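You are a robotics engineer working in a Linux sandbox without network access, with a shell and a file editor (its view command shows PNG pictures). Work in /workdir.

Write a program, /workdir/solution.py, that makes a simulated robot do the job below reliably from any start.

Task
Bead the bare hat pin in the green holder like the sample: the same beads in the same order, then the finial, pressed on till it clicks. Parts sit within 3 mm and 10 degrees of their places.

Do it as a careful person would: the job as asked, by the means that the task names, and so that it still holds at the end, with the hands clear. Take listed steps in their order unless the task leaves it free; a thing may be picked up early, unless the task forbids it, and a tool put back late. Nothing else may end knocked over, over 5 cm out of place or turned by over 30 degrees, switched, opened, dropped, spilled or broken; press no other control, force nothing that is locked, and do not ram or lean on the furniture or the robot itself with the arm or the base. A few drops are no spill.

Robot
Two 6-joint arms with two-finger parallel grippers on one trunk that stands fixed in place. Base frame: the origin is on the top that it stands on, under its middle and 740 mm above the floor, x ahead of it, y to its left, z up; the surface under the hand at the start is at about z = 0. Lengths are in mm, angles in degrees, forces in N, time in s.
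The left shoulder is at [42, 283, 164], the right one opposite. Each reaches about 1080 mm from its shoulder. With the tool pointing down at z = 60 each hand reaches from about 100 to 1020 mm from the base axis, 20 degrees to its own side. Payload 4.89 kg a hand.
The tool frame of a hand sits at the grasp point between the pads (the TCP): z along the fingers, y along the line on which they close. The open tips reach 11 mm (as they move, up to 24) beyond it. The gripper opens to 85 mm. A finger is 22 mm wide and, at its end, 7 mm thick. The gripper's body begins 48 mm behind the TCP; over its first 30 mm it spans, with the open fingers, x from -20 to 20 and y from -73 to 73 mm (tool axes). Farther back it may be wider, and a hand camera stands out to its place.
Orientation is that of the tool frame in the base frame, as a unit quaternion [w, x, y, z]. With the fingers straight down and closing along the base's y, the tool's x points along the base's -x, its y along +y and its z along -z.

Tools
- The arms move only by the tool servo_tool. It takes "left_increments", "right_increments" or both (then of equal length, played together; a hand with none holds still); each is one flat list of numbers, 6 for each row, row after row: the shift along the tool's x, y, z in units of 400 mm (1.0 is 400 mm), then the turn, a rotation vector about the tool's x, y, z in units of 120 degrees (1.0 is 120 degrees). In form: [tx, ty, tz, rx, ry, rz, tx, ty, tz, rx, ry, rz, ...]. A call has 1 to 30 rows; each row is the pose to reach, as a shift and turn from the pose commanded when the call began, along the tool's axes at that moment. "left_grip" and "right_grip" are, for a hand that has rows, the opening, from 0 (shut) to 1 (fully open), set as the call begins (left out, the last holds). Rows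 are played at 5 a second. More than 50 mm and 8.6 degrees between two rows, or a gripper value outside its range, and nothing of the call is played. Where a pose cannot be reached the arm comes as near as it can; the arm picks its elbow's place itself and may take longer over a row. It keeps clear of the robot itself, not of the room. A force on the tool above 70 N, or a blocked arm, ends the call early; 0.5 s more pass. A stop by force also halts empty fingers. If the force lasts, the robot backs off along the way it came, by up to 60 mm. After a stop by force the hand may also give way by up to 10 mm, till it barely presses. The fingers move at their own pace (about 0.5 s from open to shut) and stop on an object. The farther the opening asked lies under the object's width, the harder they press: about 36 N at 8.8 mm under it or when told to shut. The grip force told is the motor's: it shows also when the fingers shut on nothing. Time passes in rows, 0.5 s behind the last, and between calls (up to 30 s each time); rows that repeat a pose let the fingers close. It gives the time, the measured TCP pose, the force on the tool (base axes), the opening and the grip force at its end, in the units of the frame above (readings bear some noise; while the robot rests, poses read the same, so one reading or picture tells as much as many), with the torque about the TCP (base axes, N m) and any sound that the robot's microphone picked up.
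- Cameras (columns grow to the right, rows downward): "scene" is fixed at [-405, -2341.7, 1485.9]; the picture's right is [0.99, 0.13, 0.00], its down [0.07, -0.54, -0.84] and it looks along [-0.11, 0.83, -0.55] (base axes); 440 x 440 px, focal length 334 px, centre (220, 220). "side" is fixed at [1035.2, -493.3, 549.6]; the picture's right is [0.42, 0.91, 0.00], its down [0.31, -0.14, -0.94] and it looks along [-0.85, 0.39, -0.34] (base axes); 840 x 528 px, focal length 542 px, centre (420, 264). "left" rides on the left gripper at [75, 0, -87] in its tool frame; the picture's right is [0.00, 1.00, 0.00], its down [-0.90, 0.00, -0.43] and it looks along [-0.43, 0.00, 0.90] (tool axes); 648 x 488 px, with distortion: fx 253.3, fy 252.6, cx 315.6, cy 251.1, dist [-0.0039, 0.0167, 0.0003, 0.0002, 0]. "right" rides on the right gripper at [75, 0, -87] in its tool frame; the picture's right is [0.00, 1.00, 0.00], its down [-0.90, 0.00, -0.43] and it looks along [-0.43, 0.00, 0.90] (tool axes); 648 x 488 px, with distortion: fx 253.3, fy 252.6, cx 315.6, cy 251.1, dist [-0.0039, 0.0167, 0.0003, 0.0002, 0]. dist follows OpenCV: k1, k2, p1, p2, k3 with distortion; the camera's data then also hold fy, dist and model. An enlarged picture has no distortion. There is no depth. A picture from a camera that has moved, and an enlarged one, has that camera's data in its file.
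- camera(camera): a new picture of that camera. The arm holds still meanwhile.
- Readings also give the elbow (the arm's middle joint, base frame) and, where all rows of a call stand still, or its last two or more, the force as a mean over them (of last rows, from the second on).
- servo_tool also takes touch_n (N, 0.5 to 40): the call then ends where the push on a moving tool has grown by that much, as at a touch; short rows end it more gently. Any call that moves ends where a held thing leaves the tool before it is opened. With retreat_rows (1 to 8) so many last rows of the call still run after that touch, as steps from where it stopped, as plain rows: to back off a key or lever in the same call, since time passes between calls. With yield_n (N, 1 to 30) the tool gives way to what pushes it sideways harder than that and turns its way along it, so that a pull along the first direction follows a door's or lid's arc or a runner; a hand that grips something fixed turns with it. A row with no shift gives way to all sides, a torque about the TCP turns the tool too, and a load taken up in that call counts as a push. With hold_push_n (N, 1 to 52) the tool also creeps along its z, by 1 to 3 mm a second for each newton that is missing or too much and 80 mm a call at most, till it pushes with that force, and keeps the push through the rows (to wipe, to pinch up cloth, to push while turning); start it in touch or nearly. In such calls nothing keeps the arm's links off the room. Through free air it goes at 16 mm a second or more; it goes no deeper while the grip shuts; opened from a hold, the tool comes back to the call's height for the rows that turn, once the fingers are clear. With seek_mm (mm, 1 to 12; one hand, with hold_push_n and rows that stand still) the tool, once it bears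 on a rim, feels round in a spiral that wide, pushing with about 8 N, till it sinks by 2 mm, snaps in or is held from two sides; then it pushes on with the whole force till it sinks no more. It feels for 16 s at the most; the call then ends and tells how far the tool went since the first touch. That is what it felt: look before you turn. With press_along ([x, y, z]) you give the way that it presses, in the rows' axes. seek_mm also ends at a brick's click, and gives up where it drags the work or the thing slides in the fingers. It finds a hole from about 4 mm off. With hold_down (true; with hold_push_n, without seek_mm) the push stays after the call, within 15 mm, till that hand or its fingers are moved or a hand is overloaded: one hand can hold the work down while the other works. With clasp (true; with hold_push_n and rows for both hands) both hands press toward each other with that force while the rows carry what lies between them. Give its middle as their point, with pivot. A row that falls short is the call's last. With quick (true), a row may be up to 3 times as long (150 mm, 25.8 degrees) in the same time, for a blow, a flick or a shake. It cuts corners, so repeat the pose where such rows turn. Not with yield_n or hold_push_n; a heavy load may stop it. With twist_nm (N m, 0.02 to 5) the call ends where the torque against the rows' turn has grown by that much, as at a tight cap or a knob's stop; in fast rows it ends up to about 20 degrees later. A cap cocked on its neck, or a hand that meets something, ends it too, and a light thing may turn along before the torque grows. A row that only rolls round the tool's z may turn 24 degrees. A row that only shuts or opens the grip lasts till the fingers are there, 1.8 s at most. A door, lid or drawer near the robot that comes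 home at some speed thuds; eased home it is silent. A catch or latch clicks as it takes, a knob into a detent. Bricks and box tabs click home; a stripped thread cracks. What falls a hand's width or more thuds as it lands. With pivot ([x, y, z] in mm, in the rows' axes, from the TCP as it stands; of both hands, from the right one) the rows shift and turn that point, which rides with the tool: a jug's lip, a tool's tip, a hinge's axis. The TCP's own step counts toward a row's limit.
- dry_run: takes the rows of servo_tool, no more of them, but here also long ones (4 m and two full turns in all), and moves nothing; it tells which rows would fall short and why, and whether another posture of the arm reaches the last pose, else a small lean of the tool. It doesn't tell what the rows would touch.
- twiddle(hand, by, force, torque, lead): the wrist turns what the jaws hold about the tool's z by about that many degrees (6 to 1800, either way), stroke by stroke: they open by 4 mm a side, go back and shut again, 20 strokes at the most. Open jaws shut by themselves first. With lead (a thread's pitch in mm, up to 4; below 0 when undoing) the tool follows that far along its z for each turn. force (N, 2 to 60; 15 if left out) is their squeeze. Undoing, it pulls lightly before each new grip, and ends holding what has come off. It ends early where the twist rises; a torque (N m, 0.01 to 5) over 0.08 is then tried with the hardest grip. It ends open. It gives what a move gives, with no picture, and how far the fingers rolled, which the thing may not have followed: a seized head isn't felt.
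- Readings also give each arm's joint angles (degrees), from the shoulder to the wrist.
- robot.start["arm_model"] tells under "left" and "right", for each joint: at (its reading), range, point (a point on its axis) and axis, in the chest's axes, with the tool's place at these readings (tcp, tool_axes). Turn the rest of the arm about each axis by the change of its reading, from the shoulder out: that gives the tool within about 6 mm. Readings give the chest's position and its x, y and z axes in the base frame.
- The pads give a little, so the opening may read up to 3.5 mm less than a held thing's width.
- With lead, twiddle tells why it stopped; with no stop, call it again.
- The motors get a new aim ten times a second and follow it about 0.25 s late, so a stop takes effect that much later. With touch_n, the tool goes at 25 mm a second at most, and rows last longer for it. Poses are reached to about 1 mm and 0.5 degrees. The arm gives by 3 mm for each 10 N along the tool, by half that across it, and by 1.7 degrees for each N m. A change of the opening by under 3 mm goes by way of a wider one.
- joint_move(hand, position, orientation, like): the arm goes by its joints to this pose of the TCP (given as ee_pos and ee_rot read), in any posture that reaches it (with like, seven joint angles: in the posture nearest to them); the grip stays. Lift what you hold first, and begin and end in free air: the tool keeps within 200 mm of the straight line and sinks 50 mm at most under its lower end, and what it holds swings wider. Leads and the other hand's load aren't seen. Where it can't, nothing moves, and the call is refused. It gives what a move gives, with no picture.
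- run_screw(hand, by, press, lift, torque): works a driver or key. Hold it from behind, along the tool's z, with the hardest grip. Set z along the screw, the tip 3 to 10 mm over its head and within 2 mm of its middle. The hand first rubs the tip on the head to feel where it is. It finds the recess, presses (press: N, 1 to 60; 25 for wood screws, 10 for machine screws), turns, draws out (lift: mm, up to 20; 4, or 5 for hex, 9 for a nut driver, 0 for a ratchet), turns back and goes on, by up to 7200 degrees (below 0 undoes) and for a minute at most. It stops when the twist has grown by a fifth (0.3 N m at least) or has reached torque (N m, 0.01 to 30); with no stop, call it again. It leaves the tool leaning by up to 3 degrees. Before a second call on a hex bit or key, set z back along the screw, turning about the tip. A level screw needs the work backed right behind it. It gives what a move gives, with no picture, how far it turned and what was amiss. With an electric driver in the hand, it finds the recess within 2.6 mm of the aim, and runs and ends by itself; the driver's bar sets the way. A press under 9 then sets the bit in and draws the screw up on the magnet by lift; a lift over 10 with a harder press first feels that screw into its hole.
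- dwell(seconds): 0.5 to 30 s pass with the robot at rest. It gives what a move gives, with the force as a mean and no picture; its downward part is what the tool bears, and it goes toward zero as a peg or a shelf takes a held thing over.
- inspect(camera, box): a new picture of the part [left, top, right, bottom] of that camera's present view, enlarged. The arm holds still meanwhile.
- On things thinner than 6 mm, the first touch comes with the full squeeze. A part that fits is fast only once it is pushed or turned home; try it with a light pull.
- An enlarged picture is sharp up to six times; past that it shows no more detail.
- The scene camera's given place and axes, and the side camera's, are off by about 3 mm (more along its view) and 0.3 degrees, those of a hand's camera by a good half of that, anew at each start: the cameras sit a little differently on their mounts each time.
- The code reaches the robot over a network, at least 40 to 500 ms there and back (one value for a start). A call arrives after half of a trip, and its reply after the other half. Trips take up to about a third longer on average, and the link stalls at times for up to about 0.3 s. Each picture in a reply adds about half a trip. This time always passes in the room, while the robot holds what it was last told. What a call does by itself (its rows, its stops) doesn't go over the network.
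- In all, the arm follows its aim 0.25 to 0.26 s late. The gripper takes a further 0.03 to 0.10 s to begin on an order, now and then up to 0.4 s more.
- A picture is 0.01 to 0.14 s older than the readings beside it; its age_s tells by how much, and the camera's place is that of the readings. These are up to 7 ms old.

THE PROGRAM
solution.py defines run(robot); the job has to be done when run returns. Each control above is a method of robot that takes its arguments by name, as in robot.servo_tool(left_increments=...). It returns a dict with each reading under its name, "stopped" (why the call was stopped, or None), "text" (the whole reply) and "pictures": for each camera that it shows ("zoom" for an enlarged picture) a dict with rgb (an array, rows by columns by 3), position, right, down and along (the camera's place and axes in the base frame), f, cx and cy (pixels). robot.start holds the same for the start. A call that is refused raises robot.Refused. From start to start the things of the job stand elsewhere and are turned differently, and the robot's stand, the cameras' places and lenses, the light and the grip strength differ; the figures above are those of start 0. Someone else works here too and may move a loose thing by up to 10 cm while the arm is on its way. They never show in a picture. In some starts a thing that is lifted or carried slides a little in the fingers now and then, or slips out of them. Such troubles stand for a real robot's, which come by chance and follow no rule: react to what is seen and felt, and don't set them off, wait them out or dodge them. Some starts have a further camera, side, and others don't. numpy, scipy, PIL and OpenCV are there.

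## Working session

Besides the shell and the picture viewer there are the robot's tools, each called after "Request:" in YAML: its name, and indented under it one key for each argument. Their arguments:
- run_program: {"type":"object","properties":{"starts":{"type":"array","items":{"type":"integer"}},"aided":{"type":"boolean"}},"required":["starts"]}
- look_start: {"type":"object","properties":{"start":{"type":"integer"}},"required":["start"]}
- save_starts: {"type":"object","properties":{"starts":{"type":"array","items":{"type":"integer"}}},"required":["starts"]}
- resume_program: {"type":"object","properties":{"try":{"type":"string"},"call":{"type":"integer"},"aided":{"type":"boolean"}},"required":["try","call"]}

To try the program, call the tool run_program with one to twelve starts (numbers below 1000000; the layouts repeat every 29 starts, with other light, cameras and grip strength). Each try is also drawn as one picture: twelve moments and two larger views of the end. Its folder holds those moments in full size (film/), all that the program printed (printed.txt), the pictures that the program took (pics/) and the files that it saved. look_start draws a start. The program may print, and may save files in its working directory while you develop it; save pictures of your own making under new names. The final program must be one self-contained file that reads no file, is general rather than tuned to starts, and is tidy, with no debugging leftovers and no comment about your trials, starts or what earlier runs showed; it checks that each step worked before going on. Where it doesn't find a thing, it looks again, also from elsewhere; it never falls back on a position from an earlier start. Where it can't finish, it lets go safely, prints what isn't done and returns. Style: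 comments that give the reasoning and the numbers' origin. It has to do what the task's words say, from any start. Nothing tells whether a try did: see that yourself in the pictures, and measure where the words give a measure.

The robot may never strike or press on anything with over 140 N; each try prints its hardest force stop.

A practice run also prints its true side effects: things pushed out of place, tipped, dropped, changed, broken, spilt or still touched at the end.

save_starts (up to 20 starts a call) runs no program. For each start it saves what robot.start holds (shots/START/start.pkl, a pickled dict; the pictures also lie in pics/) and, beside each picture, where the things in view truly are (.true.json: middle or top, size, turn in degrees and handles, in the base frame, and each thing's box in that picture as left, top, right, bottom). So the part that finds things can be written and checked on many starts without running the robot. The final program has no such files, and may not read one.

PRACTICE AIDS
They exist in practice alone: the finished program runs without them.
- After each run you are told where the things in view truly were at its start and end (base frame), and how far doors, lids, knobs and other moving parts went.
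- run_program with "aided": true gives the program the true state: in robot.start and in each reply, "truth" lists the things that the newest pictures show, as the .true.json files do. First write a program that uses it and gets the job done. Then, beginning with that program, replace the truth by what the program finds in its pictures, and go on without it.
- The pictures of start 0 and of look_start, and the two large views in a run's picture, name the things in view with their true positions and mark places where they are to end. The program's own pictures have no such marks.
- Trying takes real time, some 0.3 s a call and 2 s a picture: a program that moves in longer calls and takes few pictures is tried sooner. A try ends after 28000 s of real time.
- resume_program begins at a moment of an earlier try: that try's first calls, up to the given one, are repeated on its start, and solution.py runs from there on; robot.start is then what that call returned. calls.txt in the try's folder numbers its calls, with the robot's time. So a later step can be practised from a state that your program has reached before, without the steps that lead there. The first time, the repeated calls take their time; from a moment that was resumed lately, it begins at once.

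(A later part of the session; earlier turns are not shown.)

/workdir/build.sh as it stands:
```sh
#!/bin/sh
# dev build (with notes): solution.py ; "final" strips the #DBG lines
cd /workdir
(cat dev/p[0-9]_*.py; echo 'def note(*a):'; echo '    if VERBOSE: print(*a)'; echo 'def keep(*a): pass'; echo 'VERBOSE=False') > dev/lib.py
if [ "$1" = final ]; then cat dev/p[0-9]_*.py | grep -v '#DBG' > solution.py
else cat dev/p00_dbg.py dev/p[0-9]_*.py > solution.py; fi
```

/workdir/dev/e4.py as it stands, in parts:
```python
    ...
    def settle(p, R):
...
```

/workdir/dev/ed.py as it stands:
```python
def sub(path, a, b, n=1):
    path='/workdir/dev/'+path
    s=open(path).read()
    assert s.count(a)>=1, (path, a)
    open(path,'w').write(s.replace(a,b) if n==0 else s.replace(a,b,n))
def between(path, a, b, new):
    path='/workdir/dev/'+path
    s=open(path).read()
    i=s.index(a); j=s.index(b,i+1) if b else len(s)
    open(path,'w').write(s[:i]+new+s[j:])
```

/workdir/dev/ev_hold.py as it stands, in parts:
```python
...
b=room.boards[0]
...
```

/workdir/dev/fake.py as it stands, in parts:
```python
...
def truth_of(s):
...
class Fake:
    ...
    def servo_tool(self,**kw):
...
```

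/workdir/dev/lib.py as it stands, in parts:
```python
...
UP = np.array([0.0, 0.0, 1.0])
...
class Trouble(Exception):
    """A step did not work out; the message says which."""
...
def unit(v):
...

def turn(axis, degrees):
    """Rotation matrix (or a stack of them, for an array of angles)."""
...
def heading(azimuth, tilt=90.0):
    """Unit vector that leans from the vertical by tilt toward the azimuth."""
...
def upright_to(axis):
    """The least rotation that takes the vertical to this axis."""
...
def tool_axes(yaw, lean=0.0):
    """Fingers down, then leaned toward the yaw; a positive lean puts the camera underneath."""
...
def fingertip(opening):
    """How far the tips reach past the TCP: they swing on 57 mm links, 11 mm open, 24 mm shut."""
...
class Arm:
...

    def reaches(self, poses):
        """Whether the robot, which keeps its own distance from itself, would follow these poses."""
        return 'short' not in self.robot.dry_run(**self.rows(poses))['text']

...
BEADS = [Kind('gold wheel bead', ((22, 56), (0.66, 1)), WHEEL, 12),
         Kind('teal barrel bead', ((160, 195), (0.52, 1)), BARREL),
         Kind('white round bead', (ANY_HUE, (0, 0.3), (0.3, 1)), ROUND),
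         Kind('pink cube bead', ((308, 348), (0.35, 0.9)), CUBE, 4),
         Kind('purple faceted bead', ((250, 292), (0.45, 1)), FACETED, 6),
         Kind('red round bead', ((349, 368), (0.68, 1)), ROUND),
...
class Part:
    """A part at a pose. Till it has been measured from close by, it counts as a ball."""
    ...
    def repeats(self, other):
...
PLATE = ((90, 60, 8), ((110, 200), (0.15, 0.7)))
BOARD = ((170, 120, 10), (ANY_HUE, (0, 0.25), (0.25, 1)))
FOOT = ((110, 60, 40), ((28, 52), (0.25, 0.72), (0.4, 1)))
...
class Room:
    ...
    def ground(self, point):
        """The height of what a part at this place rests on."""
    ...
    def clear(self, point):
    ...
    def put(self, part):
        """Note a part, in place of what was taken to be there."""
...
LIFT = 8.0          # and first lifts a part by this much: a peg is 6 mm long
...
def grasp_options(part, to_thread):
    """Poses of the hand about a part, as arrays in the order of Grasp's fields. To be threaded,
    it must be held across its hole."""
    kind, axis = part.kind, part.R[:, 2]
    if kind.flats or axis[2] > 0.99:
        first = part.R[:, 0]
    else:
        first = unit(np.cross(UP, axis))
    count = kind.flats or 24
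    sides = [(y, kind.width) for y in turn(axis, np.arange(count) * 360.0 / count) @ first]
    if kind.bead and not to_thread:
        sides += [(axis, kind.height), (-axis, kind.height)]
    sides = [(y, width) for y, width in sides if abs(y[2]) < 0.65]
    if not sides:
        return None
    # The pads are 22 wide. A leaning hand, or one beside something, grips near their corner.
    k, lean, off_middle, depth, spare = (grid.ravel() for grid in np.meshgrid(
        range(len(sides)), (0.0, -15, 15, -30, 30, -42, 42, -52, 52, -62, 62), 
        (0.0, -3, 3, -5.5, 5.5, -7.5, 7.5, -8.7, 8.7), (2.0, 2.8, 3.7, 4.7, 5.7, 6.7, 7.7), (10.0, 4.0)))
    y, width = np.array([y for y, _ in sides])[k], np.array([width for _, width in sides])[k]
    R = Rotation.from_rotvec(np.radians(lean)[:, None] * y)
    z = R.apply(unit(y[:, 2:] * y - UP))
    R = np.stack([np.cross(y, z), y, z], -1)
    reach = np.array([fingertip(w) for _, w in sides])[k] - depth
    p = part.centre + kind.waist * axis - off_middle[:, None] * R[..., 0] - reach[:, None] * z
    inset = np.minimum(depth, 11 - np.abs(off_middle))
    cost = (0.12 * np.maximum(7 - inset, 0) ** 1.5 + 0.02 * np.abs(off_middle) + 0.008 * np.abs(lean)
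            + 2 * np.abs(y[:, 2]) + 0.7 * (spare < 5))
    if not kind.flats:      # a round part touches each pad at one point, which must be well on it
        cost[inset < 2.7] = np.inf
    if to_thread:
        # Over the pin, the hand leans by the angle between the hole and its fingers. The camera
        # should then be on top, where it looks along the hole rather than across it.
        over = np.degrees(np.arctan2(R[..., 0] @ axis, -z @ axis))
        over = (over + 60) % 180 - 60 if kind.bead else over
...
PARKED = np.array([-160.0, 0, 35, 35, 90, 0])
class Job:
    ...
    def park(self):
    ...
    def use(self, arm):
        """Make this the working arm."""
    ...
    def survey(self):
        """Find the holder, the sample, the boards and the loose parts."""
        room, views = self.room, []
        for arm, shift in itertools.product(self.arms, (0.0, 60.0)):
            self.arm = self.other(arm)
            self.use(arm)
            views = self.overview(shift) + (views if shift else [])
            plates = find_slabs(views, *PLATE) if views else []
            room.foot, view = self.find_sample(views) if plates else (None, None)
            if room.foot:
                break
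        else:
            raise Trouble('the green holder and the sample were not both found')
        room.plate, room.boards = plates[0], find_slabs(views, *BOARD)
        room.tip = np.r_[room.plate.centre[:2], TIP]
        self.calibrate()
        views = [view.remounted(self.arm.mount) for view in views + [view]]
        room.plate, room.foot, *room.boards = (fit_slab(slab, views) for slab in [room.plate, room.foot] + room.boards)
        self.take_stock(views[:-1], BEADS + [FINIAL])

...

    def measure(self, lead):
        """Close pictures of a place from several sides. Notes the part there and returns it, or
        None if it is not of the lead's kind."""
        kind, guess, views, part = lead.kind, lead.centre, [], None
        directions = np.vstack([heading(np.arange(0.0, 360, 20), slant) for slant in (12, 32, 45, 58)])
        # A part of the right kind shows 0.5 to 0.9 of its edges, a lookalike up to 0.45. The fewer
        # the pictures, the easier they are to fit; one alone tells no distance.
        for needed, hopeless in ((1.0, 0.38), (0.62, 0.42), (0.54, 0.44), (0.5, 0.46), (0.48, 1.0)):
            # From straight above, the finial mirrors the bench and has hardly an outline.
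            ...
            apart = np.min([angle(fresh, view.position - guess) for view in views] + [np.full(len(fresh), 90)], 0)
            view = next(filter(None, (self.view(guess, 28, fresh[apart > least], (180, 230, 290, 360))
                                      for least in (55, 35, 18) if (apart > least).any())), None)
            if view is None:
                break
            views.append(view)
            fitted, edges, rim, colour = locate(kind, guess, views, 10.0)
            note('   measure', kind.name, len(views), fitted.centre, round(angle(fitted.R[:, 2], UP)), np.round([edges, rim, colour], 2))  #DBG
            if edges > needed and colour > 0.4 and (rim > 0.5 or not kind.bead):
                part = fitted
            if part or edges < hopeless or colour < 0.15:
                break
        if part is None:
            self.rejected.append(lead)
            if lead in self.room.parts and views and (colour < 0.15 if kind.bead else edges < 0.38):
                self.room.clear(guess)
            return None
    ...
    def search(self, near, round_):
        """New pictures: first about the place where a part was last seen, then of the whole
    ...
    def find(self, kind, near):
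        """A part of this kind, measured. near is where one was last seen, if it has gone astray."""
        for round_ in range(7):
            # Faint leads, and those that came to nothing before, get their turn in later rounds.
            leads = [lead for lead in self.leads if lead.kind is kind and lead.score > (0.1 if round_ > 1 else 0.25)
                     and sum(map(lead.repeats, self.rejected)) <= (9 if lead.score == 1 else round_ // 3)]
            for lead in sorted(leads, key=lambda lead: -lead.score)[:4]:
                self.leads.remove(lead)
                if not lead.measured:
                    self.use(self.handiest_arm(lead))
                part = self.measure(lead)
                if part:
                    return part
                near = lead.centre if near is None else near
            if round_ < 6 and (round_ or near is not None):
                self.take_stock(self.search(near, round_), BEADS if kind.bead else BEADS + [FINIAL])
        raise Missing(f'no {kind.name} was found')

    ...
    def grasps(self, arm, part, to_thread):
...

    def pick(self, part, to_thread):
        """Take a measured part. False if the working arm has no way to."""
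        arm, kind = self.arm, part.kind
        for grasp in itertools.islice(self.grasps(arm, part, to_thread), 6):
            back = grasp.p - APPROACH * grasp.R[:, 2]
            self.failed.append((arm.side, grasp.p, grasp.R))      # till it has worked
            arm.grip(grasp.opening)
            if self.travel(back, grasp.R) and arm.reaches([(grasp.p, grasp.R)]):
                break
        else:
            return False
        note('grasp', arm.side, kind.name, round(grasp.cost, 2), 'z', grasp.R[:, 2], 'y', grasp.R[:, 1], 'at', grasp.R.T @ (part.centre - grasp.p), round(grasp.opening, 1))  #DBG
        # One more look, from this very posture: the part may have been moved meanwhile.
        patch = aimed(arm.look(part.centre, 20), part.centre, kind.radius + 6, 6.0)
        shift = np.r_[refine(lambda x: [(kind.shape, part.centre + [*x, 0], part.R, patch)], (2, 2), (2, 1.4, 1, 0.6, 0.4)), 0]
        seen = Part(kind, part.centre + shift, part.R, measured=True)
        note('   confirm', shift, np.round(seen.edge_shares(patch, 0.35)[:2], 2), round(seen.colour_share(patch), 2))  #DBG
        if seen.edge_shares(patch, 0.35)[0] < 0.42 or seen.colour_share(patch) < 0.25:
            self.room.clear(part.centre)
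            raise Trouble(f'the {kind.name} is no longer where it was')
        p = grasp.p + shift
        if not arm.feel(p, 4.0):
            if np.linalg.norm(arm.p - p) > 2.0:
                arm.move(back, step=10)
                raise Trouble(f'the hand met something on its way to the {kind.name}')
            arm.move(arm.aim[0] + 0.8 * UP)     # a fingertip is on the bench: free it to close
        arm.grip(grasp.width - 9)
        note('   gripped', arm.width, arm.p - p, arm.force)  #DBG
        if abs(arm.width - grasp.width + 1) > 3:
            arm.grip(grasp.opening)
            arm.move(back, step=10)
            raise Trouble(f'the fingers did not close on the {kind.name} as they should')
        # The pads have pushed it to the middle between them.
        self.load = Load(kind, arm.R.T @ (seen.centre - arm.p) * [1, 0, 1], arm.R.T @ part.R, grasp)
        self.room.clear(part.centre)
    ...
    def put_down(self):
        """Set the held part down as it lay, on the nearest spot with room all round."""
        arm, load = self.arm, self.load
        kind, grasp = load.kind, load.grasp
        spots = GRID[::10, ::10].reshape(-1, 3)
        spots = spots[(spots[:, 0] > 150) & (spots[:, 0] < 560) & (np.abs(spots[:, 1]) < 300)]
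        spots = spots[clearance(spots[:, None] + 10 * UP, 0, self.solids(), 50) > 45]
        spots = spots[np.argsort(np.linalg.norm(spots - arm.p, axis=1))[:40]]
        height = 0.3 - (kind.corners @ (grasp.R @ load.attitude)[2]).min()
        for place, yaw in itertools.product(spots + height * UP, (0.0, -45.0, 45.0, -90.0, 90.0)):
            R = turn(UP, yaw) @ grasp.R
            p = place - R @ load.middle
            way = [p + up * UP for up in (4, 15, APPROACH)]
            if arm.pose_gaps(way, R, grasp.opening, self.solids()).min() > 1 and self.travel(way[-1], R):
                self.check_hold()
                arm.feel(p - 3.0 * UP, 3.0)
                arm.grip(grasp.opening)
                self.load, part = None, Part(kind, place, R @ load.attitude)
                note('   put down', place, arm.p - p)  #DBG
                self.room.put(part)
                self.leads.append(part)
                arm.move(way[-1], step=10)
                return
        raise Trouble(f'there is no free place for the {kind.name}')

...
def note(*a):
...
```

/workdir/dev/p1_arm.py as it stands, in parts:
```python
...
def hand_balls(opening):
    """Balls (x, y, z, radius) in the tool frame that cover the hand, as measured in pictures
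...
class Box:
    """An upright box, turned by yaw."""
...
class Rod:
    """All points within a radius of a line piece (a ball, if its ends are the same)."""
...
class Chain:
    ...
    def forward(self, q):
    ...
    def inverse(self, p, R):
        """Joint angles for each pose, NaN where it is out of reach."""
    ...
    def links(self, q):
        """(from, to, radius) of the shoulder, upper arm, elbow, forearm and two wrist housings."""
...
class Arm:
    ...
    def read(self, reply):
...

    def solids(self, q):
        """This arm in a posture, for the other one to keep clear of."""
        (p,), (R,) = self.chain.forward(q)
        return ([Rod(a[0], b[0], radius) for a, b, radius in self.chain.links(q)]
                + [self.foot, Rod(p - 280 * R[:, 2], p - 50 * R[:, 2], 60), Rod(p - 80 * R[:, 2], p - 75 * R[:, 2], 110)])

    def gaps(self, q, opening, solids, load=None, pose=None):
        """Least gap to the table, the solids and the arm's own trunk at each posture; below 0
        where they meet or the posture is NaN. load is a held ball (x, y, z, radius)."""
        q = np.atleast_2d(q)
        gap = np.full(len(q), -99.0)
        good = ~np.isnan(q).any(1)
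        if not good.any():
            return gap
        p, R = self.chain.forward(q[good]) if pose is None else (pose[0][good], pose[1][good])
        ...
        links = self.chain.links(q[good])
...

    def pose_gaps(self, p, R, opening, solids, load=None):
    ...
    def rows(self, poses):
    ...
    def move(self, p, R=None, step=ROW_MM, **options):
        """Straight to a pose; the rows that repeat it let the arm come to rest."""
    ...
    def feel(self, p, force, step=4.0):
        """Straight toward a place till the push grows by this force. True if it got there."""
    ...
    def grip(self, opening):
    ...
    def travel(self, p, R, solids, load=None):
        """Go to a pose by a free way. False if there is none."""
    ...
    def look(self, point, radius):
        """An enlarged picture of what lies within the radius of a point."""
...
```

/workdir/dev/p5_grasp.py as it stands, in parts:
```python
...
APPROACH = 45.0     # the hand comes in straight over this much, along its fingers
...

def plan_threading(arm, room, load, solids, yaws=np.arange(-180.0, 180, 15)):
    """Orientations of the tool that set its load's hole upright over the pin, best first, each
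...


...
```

```bash
cd /workdir/dev; python3 - <<'E'
from ed import *
between('p1_arm.py','    def solids(self, q):','    def gaps(self','''    def solids(self, q):
        """This arm in a posture, for the other one to keep clear of."""
        (p,), (R,) = self.chain.forward(q)
        y = self.width / 2 + 8
        hand = [((0, 0, -285), (0, 0, -135), 48), ((-41, 0, -105), (85, 0, -101), 32), ((0, -58, -82), (0, 58, -82), 30),
                ((0, -58, -75), (0, -y, 5), 22), ((0, 58, -75), (0, y, 5), 22)]
        return ([Rod(a[0], b[0], radius) for a, b, radius in self.chain.links(q)] + [self.foot]
                + [Rod(p + R @ a, p + R @ b, radius) for a, b, radius in hand])

''')
sub('p5_grasp.py','def plan_threading(','''def plan_hold(arm, board, point, solids):
    """Poses, 10 mm up, in which shut fingers can hold a board down against a pull at a point.
    The board would tip about its far edges, so a place near the pull has the best lever."""
    spots = np.array(list(itertools.product(np.arange(-70.0, 71, 14), np.arange(-45.0, 46, 15))))
    pull, half = ((point - board.centre) @ board.R)[:2], board.half[:2]
    lever = np.maximum((half + pull) / (half + spots), (half - pull) / (half - spots)).max(1)
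    spots, lever = board.centre + spots[lever < 3] @ board.R.T[:2], lever[lever < 3]
    R = np.concatenate([tool_axes(np.arange(-180.0, 180, 20), lean) for lean in (0.0, -15.0, 15.0, -30.0, 30.0, -45.0, 45.0)])
    balls = hand_balls(0)
    corner = R @ balls[(R[:, 2] @ balls[:, :3].T - balls[:, 3]).argmin(1), :3, None] * [[1], [1], [1]]
    i, j = (grid.ravel() for grid in np.mgrid[:len(spots), :len(R)])
    p = spots[i] + (board.half[2] + 10) * UP - corner[j, :, 0]
    gap = arm.pose_gaps(p, R[j], 0, solids)
    cost = np.where(gap > 3, lever[i] + 2 * (1 + R[j, 2, 2]) - 0.05 * gap, np.inf)
    return [(p[k], R[j[k]]) for k in np.argsort(cost)[:np.isfinite(cost).sum()]]


def plan_threading(''')
E
cat > x_hold.py <<'E'
def exp(robot, job):
    room=job.room
    room.tip=np.array([250.5,-60,187.]); room.plate=Box((250,-60,4),90,PLATE[0]); room.foot=Box((419,-199,20),-90,FOOT[0])
    room.boards=[Box((148.07,142.36,5),94,BOARD[0]),Box((241,-272,5),106,BOARD[0])]
    room.stack=[BEADS[k] for k in (0,1,2,3)]
    room.parts=[Part(BEADS[7],np.array([117,140,18.]),np.eye(3))]
    A,B=job.arms; b=room.boards[0]
    A.tip=room.tip
    A.grip(29); A.move(A.aim[0]+45*UP)
    print('free dwell',[robot.dwell(seconds=1)['right_force'] for _ in range(6)])
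    job.use(B)
    part=job.measure(Part(BEADS[4],np.array([115,200,18.]),np.eye(3)))
    print(part.centre)
    job.park()
    grasp=next(job.grasps(B,part,True))
    B.grip(grasp.opening); A.grip(0)
    way=[B.chain.inverse(grasp.p-d*grasp.R[:,2],grasp.R)[0] for d in (0,APPROACH)]
    holds=plan_hold(A,b,part.centre,[s for s in room.solids() if s is not b]+B.solids(way[0])+B.solids(way[1]))
    print(len(holds))
    job.arm=A
    for p,R in holds[:10]:
        print(p,R[:,2])
        if job.travel(p,R): break
    print(A.feel(p-25*UP,20.0),A.p,A.force)
    job.arm=B
    back=grasp.p-APPROACH*grasp.R[:,2]
    assert job.travel(back,grasp.R)
    B.look(part.centre,40)
    B.feel(grasp.p,4.0); B.grip(grasp.width-9)
    print('gripped',B.width,B.force)
    p0=B.aim[0]
    for up in (2,4,6,8,10,12,15,18):
        r=robot.servo_tool(**B.rows([(p0+up*UP,B.aim[1])]*4)); B.read(r); B.aim=(p0+up*UP,B.aim[1])
        print(up,B.p,B.width,r['right_force'],r['left_force'],r['right_ee_pos'],r['stopped'])
        if r['stopped']: break
    B.look(part.centre,60)
E
cd ..; python3 dev/mkexp.py 3 dev/x_hold.py
```

```text
(no output)
```

Request:
resume_program:
  try: "015_start32"
  call: 143
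  aided: true

```text
start 32: the program ran to its end; ended at 460 s after 54 calls; force stops 0; side effects: hp bead is still touched; picture: runs/018_start32/film.png
truly, at the start (base frame, mm): gold wheel bead middle [142.0, -40.0, 5.0], turned 52.0 degrees; teal barrel bead middle [331.0, -129.0, 10.0], turned -3.0 degrees; white round bead middle [347.0, 270.0, 9.0], turned 48.0 degrees; pink cube bead middle [337.0, -349.0, 8.0], turned 19.0 degrees; purple faceted bead middle [112.0, 200.0, 18.0], turned -162.0 degrees; gold wheel bead middle [321.0, 35.0, 5.0], turned 109.0 degrees; pin finial middle [43.0, -75.0, 13.0], turned 57.0 degrees; sample hat pin middle [419.0, -199.0, 115.0], turned -90.0 degrees; bare hat pin middle [250.0, -60.0, 100.0], turned -90.0 degrees; vacuum pot switch middle [855.0, 102.0, 98.0], turned to 0.0 degrees (shut 0.0, open 90.0); pliers middle [878.0, -49.0, 68.0], turned 90.0 degrees
truly, at the end (base frame, mm): gold wheel bead middle [250.0, -60.0, 95.0], turned 14.0 degrees; teal barrel bead middle [251.0, -60.0, 110.0], turned 27.0 degrees; white round bead middle [251.0, -60.0, 129.0], turned -11.0 degrees; pink cube bead middle [251.0, -60.0, 146.0], turned 134.0 degrees; purple faceted bead middle [115.0, 196.0, 35.0], turned -170.0 degrees; gold wheel bead middle [321.0, 35.0, 5.0], turned 109.0 degrees; pin finial middle [43.0, -75.0, 13.0], turned 57.0 degrees; bead board middle [148.0, 143.0, 8.0], turned -87.0 degrees; blue cube bead middle [118.0, 142.0, 18.0], turned -87.0 degrees; bench stool middle [440.0, 180.0, -425.0], turned 60.0 degrees; bead board middle [241.0, -273.0, 8.0], turned -75.0 degrees; orange barrel bead middle [212.0, -281.0, 20.0], turned -75.0 degrees; sample hat pin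 middle [419.0, -199.0, 115.0], turned -90.0 degrees; red round bead middle [277.0, -292.0, 19.0], turned -75.0 degrees
truly, parts that move: vacuum pot switch turns from 0 (shut) to 90 (open) degrees: 0 at the start, 0 to 0 on the way, 0 at the end
free dwell [[0.2, 0.1, -0.6], [-0.8, 1.2, 0.1], [0.4, -0.1, -0.2], [0.2, 0.2, 0.1], [-0.1, -0.4, -0.7], [-0.3, 0.1, -0.2]]
[117.29 197.41  17.05]
21
[165.81 120.37  44.52] [-0.12  0.7  -0.71]
False [165.2 119.6  34.6] [0.7 0.9 0.9]
gripped 19.4 [ 0.6 -0.6  0.6]
2 [118.1 197.3  39.6] 19.4 [0.0, -0.3, -0.5] [0.1, 0.9, 0.0] [165.5, 120.3, 34.6] None
4 [117.7 197.2  42.3] 19.4 [0.1, 0.4, 0.4] [-0.1, -0.1, 0.4] [165.5, 120.3, 34.6] None
6 [117.9 197.3  44.1] 19.4 [-0.2, -0.1, -1.1] [0.9, -0.2, -0.3] [165.5, 120.3, 34.5] None
8 [117.6 197.1  46.1] 19.4 [-0.5, -0.7, -0.8] [-0.3, -0.3, -0.5] [165.5, 120.3, 34.6] None
10 [117.6 197.4  48. ] 19.4 [-0.4, 0.0, -0.3] [-0.2, 0.8, 0.3] [165.5, 120.3, 34.5] None
12 [117.8 197.1  50. ] 19.4 [0.4, 0.4, 0.8] [-0.6, 0.1, -0.1] [165.5, 120.3, 34.6] None
15 [117.7 197.3  52.9] 19.4 [-0.3, 0.9, -0.1] [0.6, 0.1, -0.8] [165.5, 120.3, 34.6] None
18 [117.2 197.1  56.5] 19.4 [0.6, 0.7, -0.5] [-0.1, -0.2, 0.3] [165.5, 120.3, 34.6] None
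```

```bash
cd /workdir; grep -v 'play' runs/018_start32/log.txt | tail -8; python3 - <<'E'
import cv2,glob,numpy as np
F=sorted(glob.glob('/workdir/runs/018_start32/pics/*_zoom.png'))[-4:]
G=sorted(glob.glob('/workdir/runs/015_start32/pics/*_zoom.png'))[46:48]
I=[cv2.resize(cv2.imread(f),(432,325),interpolation=cv2.INTER_AREA) for f in G+F]
cv2.imwrite('/tmp/m.png',np.vstack([np.hstack(I[:3]),np.hstack(I[3:])]))
E
```

```text
[4 3s]    tip 0 [-0.77  1.48 -0.36] 0.87
[5 4s]    tip -30 [-0.32  1.74  0.47] 0.9
[6 4s]    tip -70 [ 0.86  0.67 -0.68] 0.84
[7 5s]    tip -110 [ 1.83  0.04 -0.3 ] 0.91
[8 5s]    tip -150 [ 1.86 -0.95 -0.62] 0.86
[8 5s] calibrated [-1.5   0.82  1.08  0.06 -0.05  0.14  0.1  -0.17 -0.37] [0.1  0.03 0.1  0.13 0.01 0.2  0.09 0.21]
[9 7s]    measure purple faceted bead 1 [116.84 197.89  15.84] 2 [0.82 0.85 0.89]
[10 9s]    measure purple faceted bead 2 [117.29 197.41  17.05] 1 [0.83 0.88 0.92]
```

View /tmp/m.png

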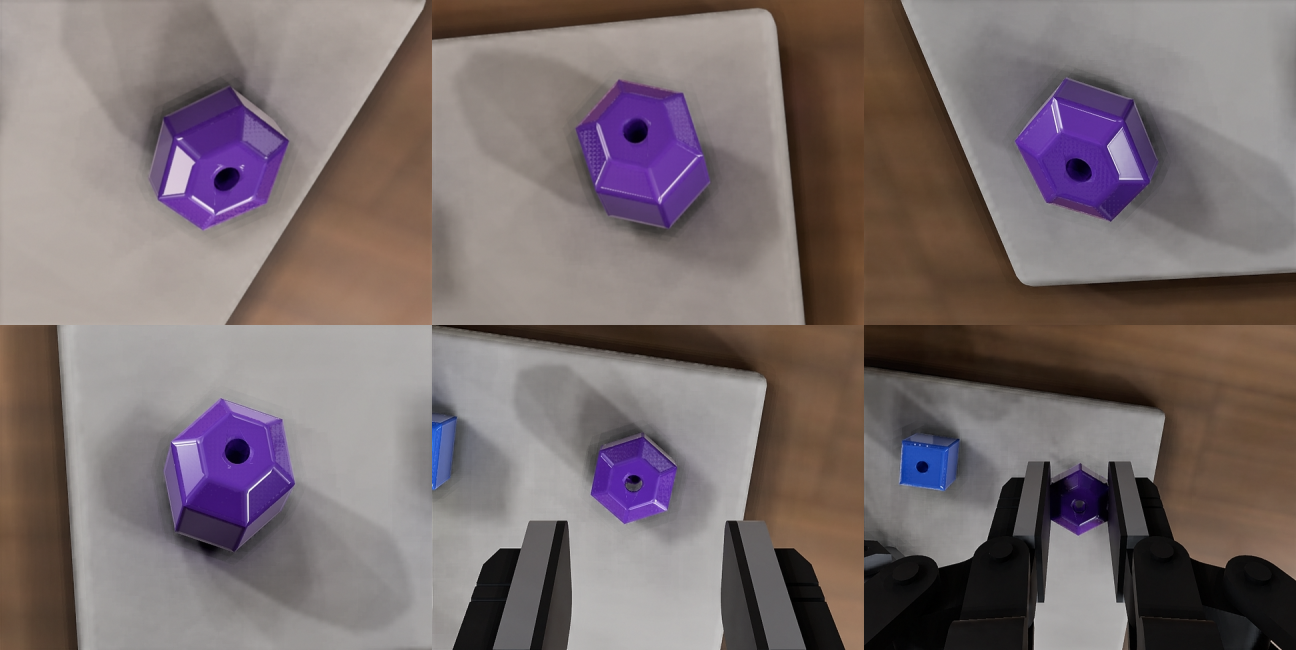

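```bash
cd /workdir; sed -i 's/    A.grip(29); A.move(A.aim\[0\]+45\*UP)//; s/^    print(.free dwell.*//; s/np.array(\[115,200,18.\])/np.array([113,200,18.])/; s/Box((148.07,142.36,5),94/Box((148.07,142.36,5),96/' dev/x_hold.py; python3 dev/mkexp.py 3 dev/x_hold.py
```

```text
(no output)
```

Request:
resume_program:
  try: "015_start32"
  call: 140
  aided: true

```text
start 32: the program ran to its end; ended at 440 s after 46 calls; force stops 0; side effects: hp board is still touched; hp bead is still touched; picture: runs/019_start32/film.png
truly, at the start (base frame, mm): gold wheel bead middle [142.0, -40.0, 5.0], turned 52.0 degrees; teal barrel bead middle [331.0, -129.0, 10.0], turned -3.0 degrees; white round bead middle [347.0, 270.0, 9.0], turned 48.0 degrees; pink cube bead middle [337.0, -349.0, 8.0], turned 19.0 degrees; purple faceted bead middle [112.0, 200.0, 18.0], turned -162.0 degrees; gold wheel bead middle [321.0, 35.0, 5.0], turned 109.0 degrees; pin finial middle [43.0, -75.0, 13.0], turned 57.0 degrees; sample hat pin middle [419.0, -199.0, 115.0], turned -90.0 degrees; bare hat pin middle [250.0, -60.0, 100.0], turned -90.0 degrees; vacuum pot switch middle [855.0, 102.0, 98.0], turned to 0.0 degrees (shut 0.0, open 90.0); pliers middle [878.0, -49.0, 68.0], turned 90.0 degrees
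truly, at the end (base frame, mm): gold wheel bead middle [250.0, -60.0, 95.0], turned 14.0 degrees; teal barrel bead middle [251.0, -60.0, 110.0], turned 27.0 degrees; white round bead middle [251.0, -60.0, 129.0], turned -11.0 degrees; pink cube bead middle [251.0, -60.0, 146.0], turned 134.0 degrees; purple faceted bead middle [111.0, 194.0, 34.0], turned -129.0 degrees; gold wheel bead middle [321.0, 35.0, 5.0], turned 109.0 degrees; pin finial middle [43.0, -75.0, 13.0], turned 57.0 degrees; bead board middle [147.0, 143.0, 8.0], turned -84.0 degrees; blue cube bead middle [117.0, 140.0, 18.0], turned -84.0 degrees; bare hat pin middle [250.0, -60.0, 100.0], turned -90.0 degrees; bench stool middle [440.0, 180.0, -425.0], turned 60.0 degrees; bead board middle [241.0, -273.0, 8.0], turned -75.0 degrees; orange barrel bead middle [212.0, -281.0, 20.0], turned -75.0 degrees; sample hat pin middle [419.0, -199.0, 115.0], turned -90.0 degrees; red round bead middle [277.0, -292.0, 19.0], turned -75.0 degrees
truly, parts that move: vacuum pot switch turns from 0 (shut) to 90 (open) degrees: 0 at the start, 0 to 0 on the way, 0 at the end; vacuum pot lid turns from 0 (shut) to 100 (open) degrees: -0 at the start, -0 to -0 on the way, -0 at the end
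[112.85 199.41  17.47]
30
[149.87 133.29  44.52] [-0.12  0.7  -0.71]
False [150.  133.9  34.2] [0.  0.2 1.3]
gripped 21.8 [ 0.6 -0.5 -0.3]
2 [112.8 199.8  39.5] 21.8 [0.5, -1.1, 0.0] [1.0, 0.5, -0.3] [150.0, 134.0, 34.3] None
4 [112.6 200.   41.9] 21.8 [0.0, -0.2, 0.6] [0.0, -0.2, -0.3] [150.0, 134.0, 34.3] None
6 [112.7 199.4  43.2] 21.8 [-0.2, -0.2, 0.6] [-0.7, 0.1, -0.6] [150.0, 134.0, 34.3] None
8 [112.9 199.4  44.5] 21.8 [0.0, 0.3, 0.2] [0.1, 0.7, 0.5] [150.0, 134.0, 34.3] None
10 [112.9 199.4  46.2] 21.8 [0.0, 0.6, 0.0] [1.2, -0.1, -0.7] [150.0, 134.0, 34.3] None
12 [112.9 199.5  48.8] 21.8 [0.9, 0.1, 0.4] [-0.6, -1.4, 0.2] [150.0, 134.0, 34.3] None
15 [112.8 199.4  51.7] 21.8 [-0.9, -0.4, -0.6] [0.4, -0.7, -1.1] [150.0, 134.0, 34.3] None
18 [112.8 199.5  54.8] 21.8 [-0.4, 0.0, -0.3] [0.0, 0.0, 0.0] [150.0, 134.0, 34.3] None
```

```bash
cd /workdir; python3 - <<'E'
import cv2,glob,numpy as np
F=sorted(glob.glob('/workdir/runs/019_start32/pics/*_zoom.png'))[-4:]
I=[cv2.resize(cv2.imread(f),(432,325),interpolation=cv2.INTER_AREA) for f in F]
cv2.imwrite('/tmp/m.png',np.vstack([np.hstack(I[:2]),np.hstack(I[2:])]))
E
```

```text
(no output)
```

View /tmp/m.png

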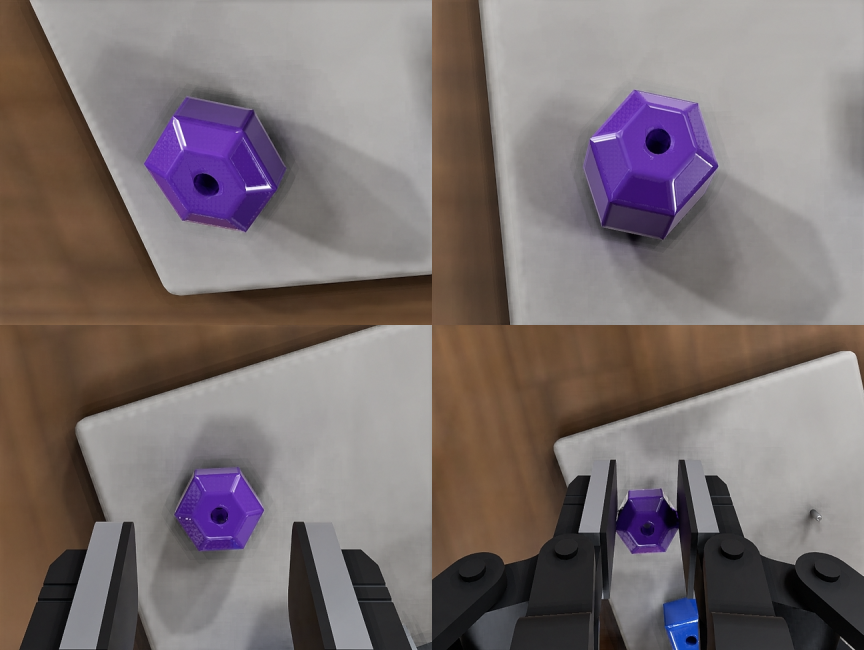

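```bash
cd /workdir; python3 - <<'E'
s=open('dev/x_hold.py').read()
s=s.replace("    A.tip=room.tip\n","""    A.tip=room.tip
    p0=A.aim[0]
    A.feel(p0+8*UP,10.0); print('weights',[robot.dwell(seconds=.5)['right_force'][2] for _ in range(6)])
    A.feel(p0,4.0); A.grip(29); A.move(A.aim[0]+45*UP,step=10); A.look(np.array([113,199,18.]),50)
""").replace("    B.look(part.centre,40)\n","    B.look(part.centre,50)\n")
open('dev/x_hold.py','w').write(s)
E
python3 dev/mkexp.py 3 dev/x_hold.py
```

```text
(no output)
```

Request:
resume_program:
  try: "015_start32"
  call: 143
  aided: true

```text
start 32: the program ran to its end; ended at 456 s after 57 calls; force stops 0; side effects: hp board is still touched; hp bead is still touched; picture: runs/020_start32/film.png
truly, at the start (base frame, mm): gold wheel bead middle [142.0, -40.0, 5.0], turned 52.0 degrees; teal barrel bead middle [331.0, -129.0, 10.0], turned -3.0 degrees; white round bead middle [347.0, 270.0, 9.0], turned 48.0 degrees; pink cube bead middle [337.0, -349.0, 8.0], turned 19.0 degrees; purple faceted bead middle [112.0, 200.0, 18.0], turned -162.0 degrees; gold wheel bead middle [321.0, 35.0, 5.0], turned 109.0 degrees; pin finial middle [43.0, -75.0, 13.0], turned 57.0 degrees; sample hat pin middle [419.0, -199.0, 115.0], turned -90.0 degrees; bare hat pin middle [250.0, -60.0, 100.0], turned -90.0 degrees; vacuum pot switch middle [855.0, 102.0, 98.0], turned to 0.0 degrees (shut 0.0, open 90.0); pliers middle [878.0, -49.0, 68.0], turned 90.0 degrees
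truly, at the end (base frame, mm): gold wheel bead middle [250.0, -60.0, 95.0], turned 14.0 degrees; teal barrel bead middle [251.0, -60.0, 110.0], turned 27.0 degrees; white round bead middle [251.0, -60.0, 129.0], turned -11.0 degrees; pink cube bead middle [251.0, -60.0, 146.0], turned 134.0 degrees; purple faceted bead middle [117.0, 197.0, 35.0], turned -164.0 degrees; gold wheel bead middle [321.0, 35.0, 5.0], turned 109.0 degrees; pin finial middle [43.0, -75.0, 13.0], turned 57.0 degrees; bead board middle [150.0, 143.0, 8.0], turned -87.0 degrees; blue cube bead middle [121.0, 142.0, 18.0], turned -88.0 degrees; bench stool middle [440.0, 180.0, -425.0], turned 60.0 degrees; bead board middle [241.0, -273.0, 8.0], turned -75.0 degrees; orange barrel bead middle [212.0, -281.0, 20.0], turned -75.0 degrees; sample hat pin middle [419.0, -199.0, 115.0], turned -90.0 degrees; red round bead middle [277.0, -292.0, 19.0], turned -75.0 degrees
truly, parts that move: vacuum pot switch turns from 0 (shut) to 90 (open) degrees: 0 at the start, 0 to 0 on the way, 0 at the end
weights [-1.3, -1.0, -1.0, 0.2, -1.6, -2.5]
[117.85 196.95  16.65]
29
[166.25 120.93  44.52] [-0.12  0.7  -0.71]
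False [166.9 120.8  34.3] [0.5 1.  0.9]
gripped 19.4 [ 0.1 -0.5  0.5]
2 [116.9 197.1  39.3] 19.4 [-0.4, -0.3, 1.7] [-1.1, 0.0, 0.8] [166.7, 120.7, 34.3] None
4 [117.7 197.3  41.2] 19.4 [0.6, -0.1, 0.4] [-1.3, 0.0, 0.7] [166.7, 120.7, 34.3] None
6 [117.8 197.3  43.8] 19.4 [0.2, 0.2, 0.2] [-0.3, -0.1, 0.2] [166.7, 120.7, 34.3] None
8 [117.8 197.5  45.8] 19.4 [-0.4, 0.9, 1.0] [0.8, -0.5, -0.5] [166.7, 120.7, 34.3] None
10 [118.  197.3  47.9] 19.4 [0.6, 0.1, 1.7] [-0.1, 0.4, -1.0] [166.7, 120.7, 34.3] None
12 [117.8 197.5  49.7] 19.4 [0.0, -0.3, 1.0] [-0.5, 0.3, -0.3] [166.7, 120.7, 34.3] None
15 [117.1 197.   52.9] 19.4 [-1.3, -0.6, 0.8] [0.2, 0.0, -0.2] [166.7, 120.7, 34.3] None
18 [117.  197.3  55.8] 19.4 [0.2, 0.2, 0.9] [0.4, 0.5, 0.5] [166.7, 120.7, 34.3] None
```

```bash
cd /workdir; python3 - <<'E'
import re,glob,numpy as np
for f in sorted(glob.glob('runs/01[45]_*/log.txt')):
    for side in('right','left'):
        F=np.array([[float(x) for x in m.group(1).split()] for l in open(f) if 'play '+side in l and (m:=re.search(r'force \[([^\]]*)\]',l))])
        if len(F)>30:
            z=F[:,2]; z=z[abs(z)<2]
            print(f,side,len(F),F.mean(0).round(2),z.std().round(2),'lag1',np.corrcoef(z[1:],z[:-1])[0,1].round(2))
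E
```

```text
runs/014_start0/log.txt right 122 [-0.03  0.03 -0.02] 0.48 lag1 -0.04
runs/014_start0/log.txt left 72 [-0.08 -0.05  0.03] 0.55 lag1 -0.06
runs/014_start1/log.txt right 153 [0.03 0.01 0.02] 0.54 lag1 0.11
runs/014_start4/log.txt left 137 [-0.    0.08  0.06] 0.49 lag1 -0.0
runs/015_start31/log.txt right 144 [-0.08 -0.01 -0.01] 0.5 lag1 -0.03
runs/015_start32/log.txt right 151 [ 0.01 -0.01 -0.05] 0.54 lag1 0.21
runs/015_start32/log.txt left 34 [-0.13 -0.   -0.1 ] 0.52 lag1 -0.01
runs/015_start35/log.txt right 130 [ 0.01  0.05 -0.04] 0.53 lag1 -0.09
runs/015_start36/log.txt right 157 [-0.05  0.03 -0.03] 0.49 lag1 -0.01
runs/015_start39/log.txt right 144 [ 0.05  0.02 -0.02] 0.42 lag1 0.08
runs/015_start50/log.txt right 96 [-0.03  0.03 -0.04] 0.49 lag1 -0.07
runs/015_start50/log.txt left 46 [-0.01  0.11  0.02] 0.61 lag1 0.13
runs/015_start51/log.txt right 125 [ 0.04 -0.04  0.  ] 0.52 lag1 -0.05
runs/015_start53/log.txt right 126 [ 0.03 -0.   -0.03] 0.52 lag1 -0.19
runs/015_start57/log.txt right 127 [ 0.04  0.02 -0.05] 0.48 lag1 -0.12
```

```bash
cd /workdir/dev; python3 - <<'E'
from ed import *
between('p1_arm.py','    def solids(self, q):','    def gaps(self','''    def solids(self, q):
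        """This arm in a posture, for the other one to keep clear of."""
        (p,), (R,) = self.chain.forward(q)
        z = R[:, 2]
        return ([Rod(a[0], b[0], radius) for a, b, radius in self.chain.links(q)]
                + [self.foot, Rod(p - 280 * z, p - 50 * z, 60), Rod(p - 80 * z, p - 75 * z, 110)])

''')
between('p5_grasp.py','def plan_hold(','def plan_threading(','')
sub('p1_arm.py','    def reaches(self','''    def bears(self):
        """The weight on the tool. One reading is off by 0.5 N, the mean of ten by 0.16."""
        return -np.mean([self.robot.dwell(seconds=0.5)[self.side + '_force'][2] for _ in range(10)])

    def reaches(self''')
E
cd ..; ./build.sh; cd dev; cat > ev_lean.py <<'E'
from fake import *
from lib import *
f=Fake(7); job=Job(f); room=job.room
room.tip=np.array([351,-12,187.]); room.plate=Box((351,-12,4),90,PLATE[0]); room.foot=Box((537,-95,20),255,FOOT[0])
b=Box((381.2,-243.8,5),60,BOARD[0]); room.boards=[b]
room.stack=[BEADS[k] for k in (0,1,2,3,4)]
for a in job.arms: a.tip=room.tip
job.arms[1].q=PARKED
for tilt in (35,45,50,55,65,80):
  for gap in (3.5,4.5,5.5,6.5):
    row=[]
    for az,spin in ((60,0),(60,15),(50,7),(75,7)):
        R=upright_to(heading(az,tilt))@turn(UP,spin+60.)
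        z=-(BEADS[0].corners@R[2]).min()
        part=Part(BEADS[0],b.centre*[1,1,0]+b.R@[85+gap,-5,z],R,True)
        o=[]
        for th in (True,False):
            g=next(job.grasps(job.arms[0],part,th),None); o.append(f'{g.cost:3.1f}' if g else ' . ')
        row.append('/'.join(o))
    print(tilt,gap,'  '.join(row),flush=True)
E
OMP_NUM_THREADS=1 python3 ev_lean.py; python3 - <<'E'
from fake import *
for s in range(29):
    T=truth_of(s)
    for t in T:
        if ('bead' in t['name'] or 'finial' in t['name']) and 'board' not in t['name'] and t['name'].split()[0] not in('red','orange','blue') and (t['tilt']>3 or t['foot_top_z'][0]>0.6): print(s,t['name'],t['centre'],t['tilt'],t['foot_top_z'])
E
```

```text
35 3.5 2.5/2.2   . / .    . / .    . / . 
35 4.5 2.1/1.8   . / .   2.9/2.7   . / . 
35 5.5 1.8/1.5   . / .   2.7/2.4   . / . 
35 6.5 1.6/1.3  3.6/3.4  2.5/2.0  2.6/2.4
45 3.5 2.5/2.2   . / .   3.9/3.6   . / . 
45 4.5 2.1/1.8   . / .   3.0/2.5   . / . 
45 5.5 1.8/1.5  4.0/3.6  2.8/2.2   . / . 
45 6.5 1.6/1.3  2.9/2.7  2.6/1.9  2.7/2.5
50 3.5 2.5/2.2   . / .    . /2.8   . / . 
50 4.5 2.1/1.8   . / .   3.1/2.5   . / . 
50 5.5 1.9/1.5  3.2/2.9  2.9/2.1   . / . 
50 6.5 1.6/1.3  2.9/2.6  2.7/1.8  3.4/3.1
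55 3.5 2.6/2.2   . / .    . /2.7   . / . 
55 4.5 2.2/1.8  3.5/3.1  3.4/2.4   . / . 
55 5.5 1.9/1.5  3.1/2.7  3.0/2.0   . / . 
55 6.5 1.7/1.3  2.8/2.5  2.8/1.8  3.5/3.1
65 3.5 2.6/2.2   . / .    . / .    . / . 
65 4.5 2.2/1.8  3.2/2.8   . /2.7   . / . 
65 5.5 1.9/1.5  3.0/2.6  3.5/2.3   . / . 
65 6.5 1.7/1.3  2.6/2.2  3.1/2.0  4.2/3.9
80 3.5 2.7/2.2  4.1/3.7   . / .    . / . 
80 4.5 2.3/1.8  3.1/2.6   . / .    . / . 
80 5.5 2.0/1.5  2.7/2.3  3.3/3.0   . / . 
80 6.5 1.8/1.3  2.5/2.0  3.1/2.6   . / . 
0 teal barrel bead [252.0, -316.0, 20.0] 0 [10.0, 30.0]
0 gold wheel bead [293.0, -436.0, 15.0] 0 [10.0, 20.0]
1 teal barrel bead [272.0, -102.0, 18.0] 0 [8.0, 28.0]
2 white round bead [341.0, -131.0, 10.0] 71 [-6.0, 26.0]
2 pink cube bead [237.0, -291.0, 8.0] 90 [0.0, 16.0]
3 pink cube bead [337.0, -349.0, 8.0] 90 [0.0, 16.0]
3 purple faceted bead [112.0, 200.0, 18.0] 0 [11.0, 25.0]
4 teal barrel bead [345.0, -19.0, 18.0] 0 [8.0, 28.0]
4 pin finial [279.0, 93.0, 23.0] 0 [10.0, 36.0]
6 white round bead [251.0, 13.0, 19.0] 0 [10.0, 28.0]
7 gold wheel bead [428.0, -164.0, 9.0] 52 [-3.0, 22.0]
8 purple faceted bead [228.0, 71.0, 7.0] 180 [0.0, 14.0]
8 pin finial [237.0, 297.0, 8.0] 90 [-2.0, 19.0]
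9 teal barrel bead [295.0, -104.0, 18.0] 0 [8.0, 28.0]
9 white round bead [380.0, 90.0, 19.0] 0 [10.0, 28.0]
10 teal barrel bead [387.0, -121.0, 8.0] 90 [-3.0, 20.0]
10 pin finial [401.0, 35.0, 23.0] 0 [10.0, 36.0]
11 pink cube bead [433.0, -371.0, 18.0] 0 [10.0, 26.0]
12 gold wheel bead [314.0, -11.0, 9.0] 43 [-2.0, 20.0]
13 purple faceted bead [249.0, 184.0, 17.0] 0 [10.0, 24.0]
14 gold wheel bead [376.0, 204.0, 15.0] 0 [10.0, 20.0]
15 pin finial [140.0, 148.0, 23.0] 0 [10.0, 36.0]
16 white round bead [275.0, -95.0, 9.0] 180 [0.0, 18.0]
17 gold wheel bead [450.0, -346.0, 9.0] 55 [-4.0, 23.0]
18 teal barrel bead [254.0, -169.0, 20.0] 0 [10.0, 30.0]
21 purple faceted bead [339.0, 78.0, 17.0] 0 [10.0, 24.0]
22 gold wheel bead [220.0, 77.0, 15.0] 0 [10.0, 20.0]
22 teal barrel bead [185.0, -250.0, 8.0] 90 [-2.0, 18.0]
23 pin finial [308.0, 87.0, 23.0] 0 [10.0, 36.0]
24 white round bead [275.0, -29.0, 10.0] 105 [-6.0, 26.0]
24 purple faceted bead [411.0, -140.0, 7.0] 180 [0.0, 14.0]
24 gold wheel bead [270.0, -166.0, 15.0] 0 [10.0, 20.0]
28 pink cube bead [325.0, -6.0, 12.0] 37 [-1.0, 25.0]
```

```bash
cd /workdir/dev; python3 - <<'E'
from ed import *
between('p5_grasp.py',"    kind, axis = part.kind, part.R[:, 2]\n    if kind.flats or","    if not sides:","""    kind, axis = part.kind, part.R[:, 2]
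    sides = []      # the line on which the fingers close, the part's width there, and a cost
    if kind.flats:
        sides += [(y, kind.width, 0) for y in turn(axis, np.arange(0.0, 360, 360 / kind.flats)) @ part.R[:, 0]]
    if kind.flats in (0, 12):       # twelve flats are nearly round
        level = part.R[:, 0] if axis[2] > 0.99 else unit(np.cross(UP, axis))
        sides += [(y, kind.width, 0.8 if kind.flats else 0) for y in turn(axis, np.arange(0.0, 360, 15)) @ level]
    if kind.bead and not to_thread:
        sides += [(axis, kind.height, 0), (-axis, kind.height, 0)]
    sides = [side for side in sides if abs(side[0][2]) < 0.65]
""")
sub('p5_grasp.py',"""(0.0, -15, 15, -30, 30, -42, 42, -52, 52, -62, 62), 
""","""(0.0, -15, 15, -30, 30, -42, 42, -52, 52, -62, 62),
""")
sub('p5_grasp.py',"""    y, width = np.array([y for y, _ in sides])[k], np.array([width for _, width in sides])[k]
""","""    y, width, cost = (np.array(column)[k] for column in zip(*sides))
""")
sub('p5_grasp.py',"np.array([fingertip(w) for _, w in sides])[k]","np.array([fingertip(side[1]) for side in sides])[k]")
sub('p5_grasp.py',"    cost = (0.12 * np.maximum(7 - inset","    cost = (cost + 0.12 * np.maximum(7 - inset")
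sub('p6_job.py',"""        self.room.clear(part.centre)
        self.failed.pop()
        arm.feel(arm.aim[0] + LIFT * UP, 10.0)
""","""        self.room.clear(part.centre)
        self.failed.pop()
        arm.feel(arm.aim[0] + LIFT * UP, 10.0)
        # A bead that is wedged on a peg takes the board along, by 1.5 N. Let go, it can settle.
        if self.room.ground(part.centre) and arm.bears() > 0.6:
            arm.feel(p, 4.0)
            self.let_go(part, back)
            raise Trouble(f'the {kind.name} is stuck on its board')
""")
sub('p6_job.py',"""            arm.grip(grasp.opening)
            arm.move(back, step=10)
            raise Trouble(f'the fingers did not close on the {kind.name} as they should')""","""            self.let_go(part, back, grasp.opening)
            raise Trouble(f'the fingers did not close on the {kind.name} as they should')""")
sub('p6_job.py',"self.let_go(part, back)","self.let_go(part, back, grasp.opening)")
sub('p6_job.py',"""                arm.grip(grasp.opening)
                self.load, part = None, Part(kind, place, R @ load.attitude)
                note('   put down', place, arm.p - p)  #DBG
                self.room.put(part)
                self.leads.append(part)
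                arm.move(way[-1], step=10)
                return
""","""                note('   put down', place, arm.p - p)  #DBG
                return self.let_go(Part(kind, place, R @ load.attitude), way[-1], grasp.opening)
""")
sub('p6_job.py',"    def pick(self, part, to_thread):",'''    def let_go(self, part, back, opening):
        """Leave a part where it is and draw the hand back."""
        self.arm.grip(opening)
        self.load = None
        self.come_back_to(part)
        self.arm.move(back, step=10)

    def pick(self, part, to_thread):''')
sub('p6_job.py',"    def measure(self, lead):",'''    def come_back_to(self, part):
        """Make a part that is known to lie here the first lead of its kind."""
        self.room.put(part)
        self.leads.append(part)
        self.rejected = [lead for lead in self.rejected if not part.repeats(lead)]

    def measure(self, lead):''')
sub('p6_job.py',"""                    self.use(arm)
                    self.leads.append(part)""","""                    self.use(arm)
                    self.come_back_to(part)""")
sub('p6_job.py',"""                        self.leads.append(part)
                    if not to_thread:""","""                        self.come_back_to(part)
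                    if not to_thread:""")
sub('p6_job.py',"<= (9 if lead.score == 1 else round_ // 3)]","<= round_ // 3]")
sub('p6_job.py',"colour > 0.4 and (rim","colour > 0.33 and (rim")
E
cd ..; ./build.sh; cd dev; OMP_NUM_THREADS=1 python3 ev_lean.py | head -16; python3 -m pyflakes lib.py 2>/dev/null | head
```

```text
35 3.5 2.5/2.2  3.3/3.0   . / .    . / . 
35 4.5 2.1/1.8  2.9/2.6  2.9/2.7  3.5/3.3
35 5.5 1.8/1.5  2.6/2.3  2.7/2.4  3.1/2.9
35 6.5 1.6/1.3  2.4/2.1  2.5/2.0  2.6/2.4
45 3.5 2.5/2.2  3.3/3.0  3.9/3.4   . / . 
45 4.5 2.1/1.8  2.9/2.6  3.0/2.5   . / . 
45 5.5 1.8/1.5  2.6/2.3  2.8/2.2  3.5/3.2
45 6.5 1.6/1.3  2.4/2.1  2.6/1.9  2.7/2.5
50 3.5 2.5/2.2  3.3/3.0   . /2.8   . / . 
50 4.5 2.1/1.8  2.9/2.6  3.1/2.5   . / . 
50 5.5 1.9/1.5  2.7/2.3  2.9/2.1  3.7/3.4
50 6.5 1.6/1.3  2.4/2.1  2.7/1.8  3.2/2.9
55 3.5 2.6/2.2  3.4/3.0   . /2.7   . / . 
55 4.5 2.2/1.8  3.0/2.6  3.4/2.4   . / . 
55 5.5 1.9/1.5  2.7/2.3  3.0/2.0  3.8/3.5
55 6.5 1.7/1.3  2.5/2.1  2.8/1.8  3.5/3.1Traceback (most recent call last):
  File "/workdir/dev/ev_lean.py", line 20, in <module>
    print(tilt,gap,'  '.join(row),flush=True)
    ~~~~~^^^^^^^^^^^^^^^^^^^^^^^^^^^^^^^^^^^^
BrokenPipeError: [Errno 32] Broken pipe
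Exception ignored on flushing sys.stdout:
BrokenPipeError: [Errno 32] Broken pipe
```

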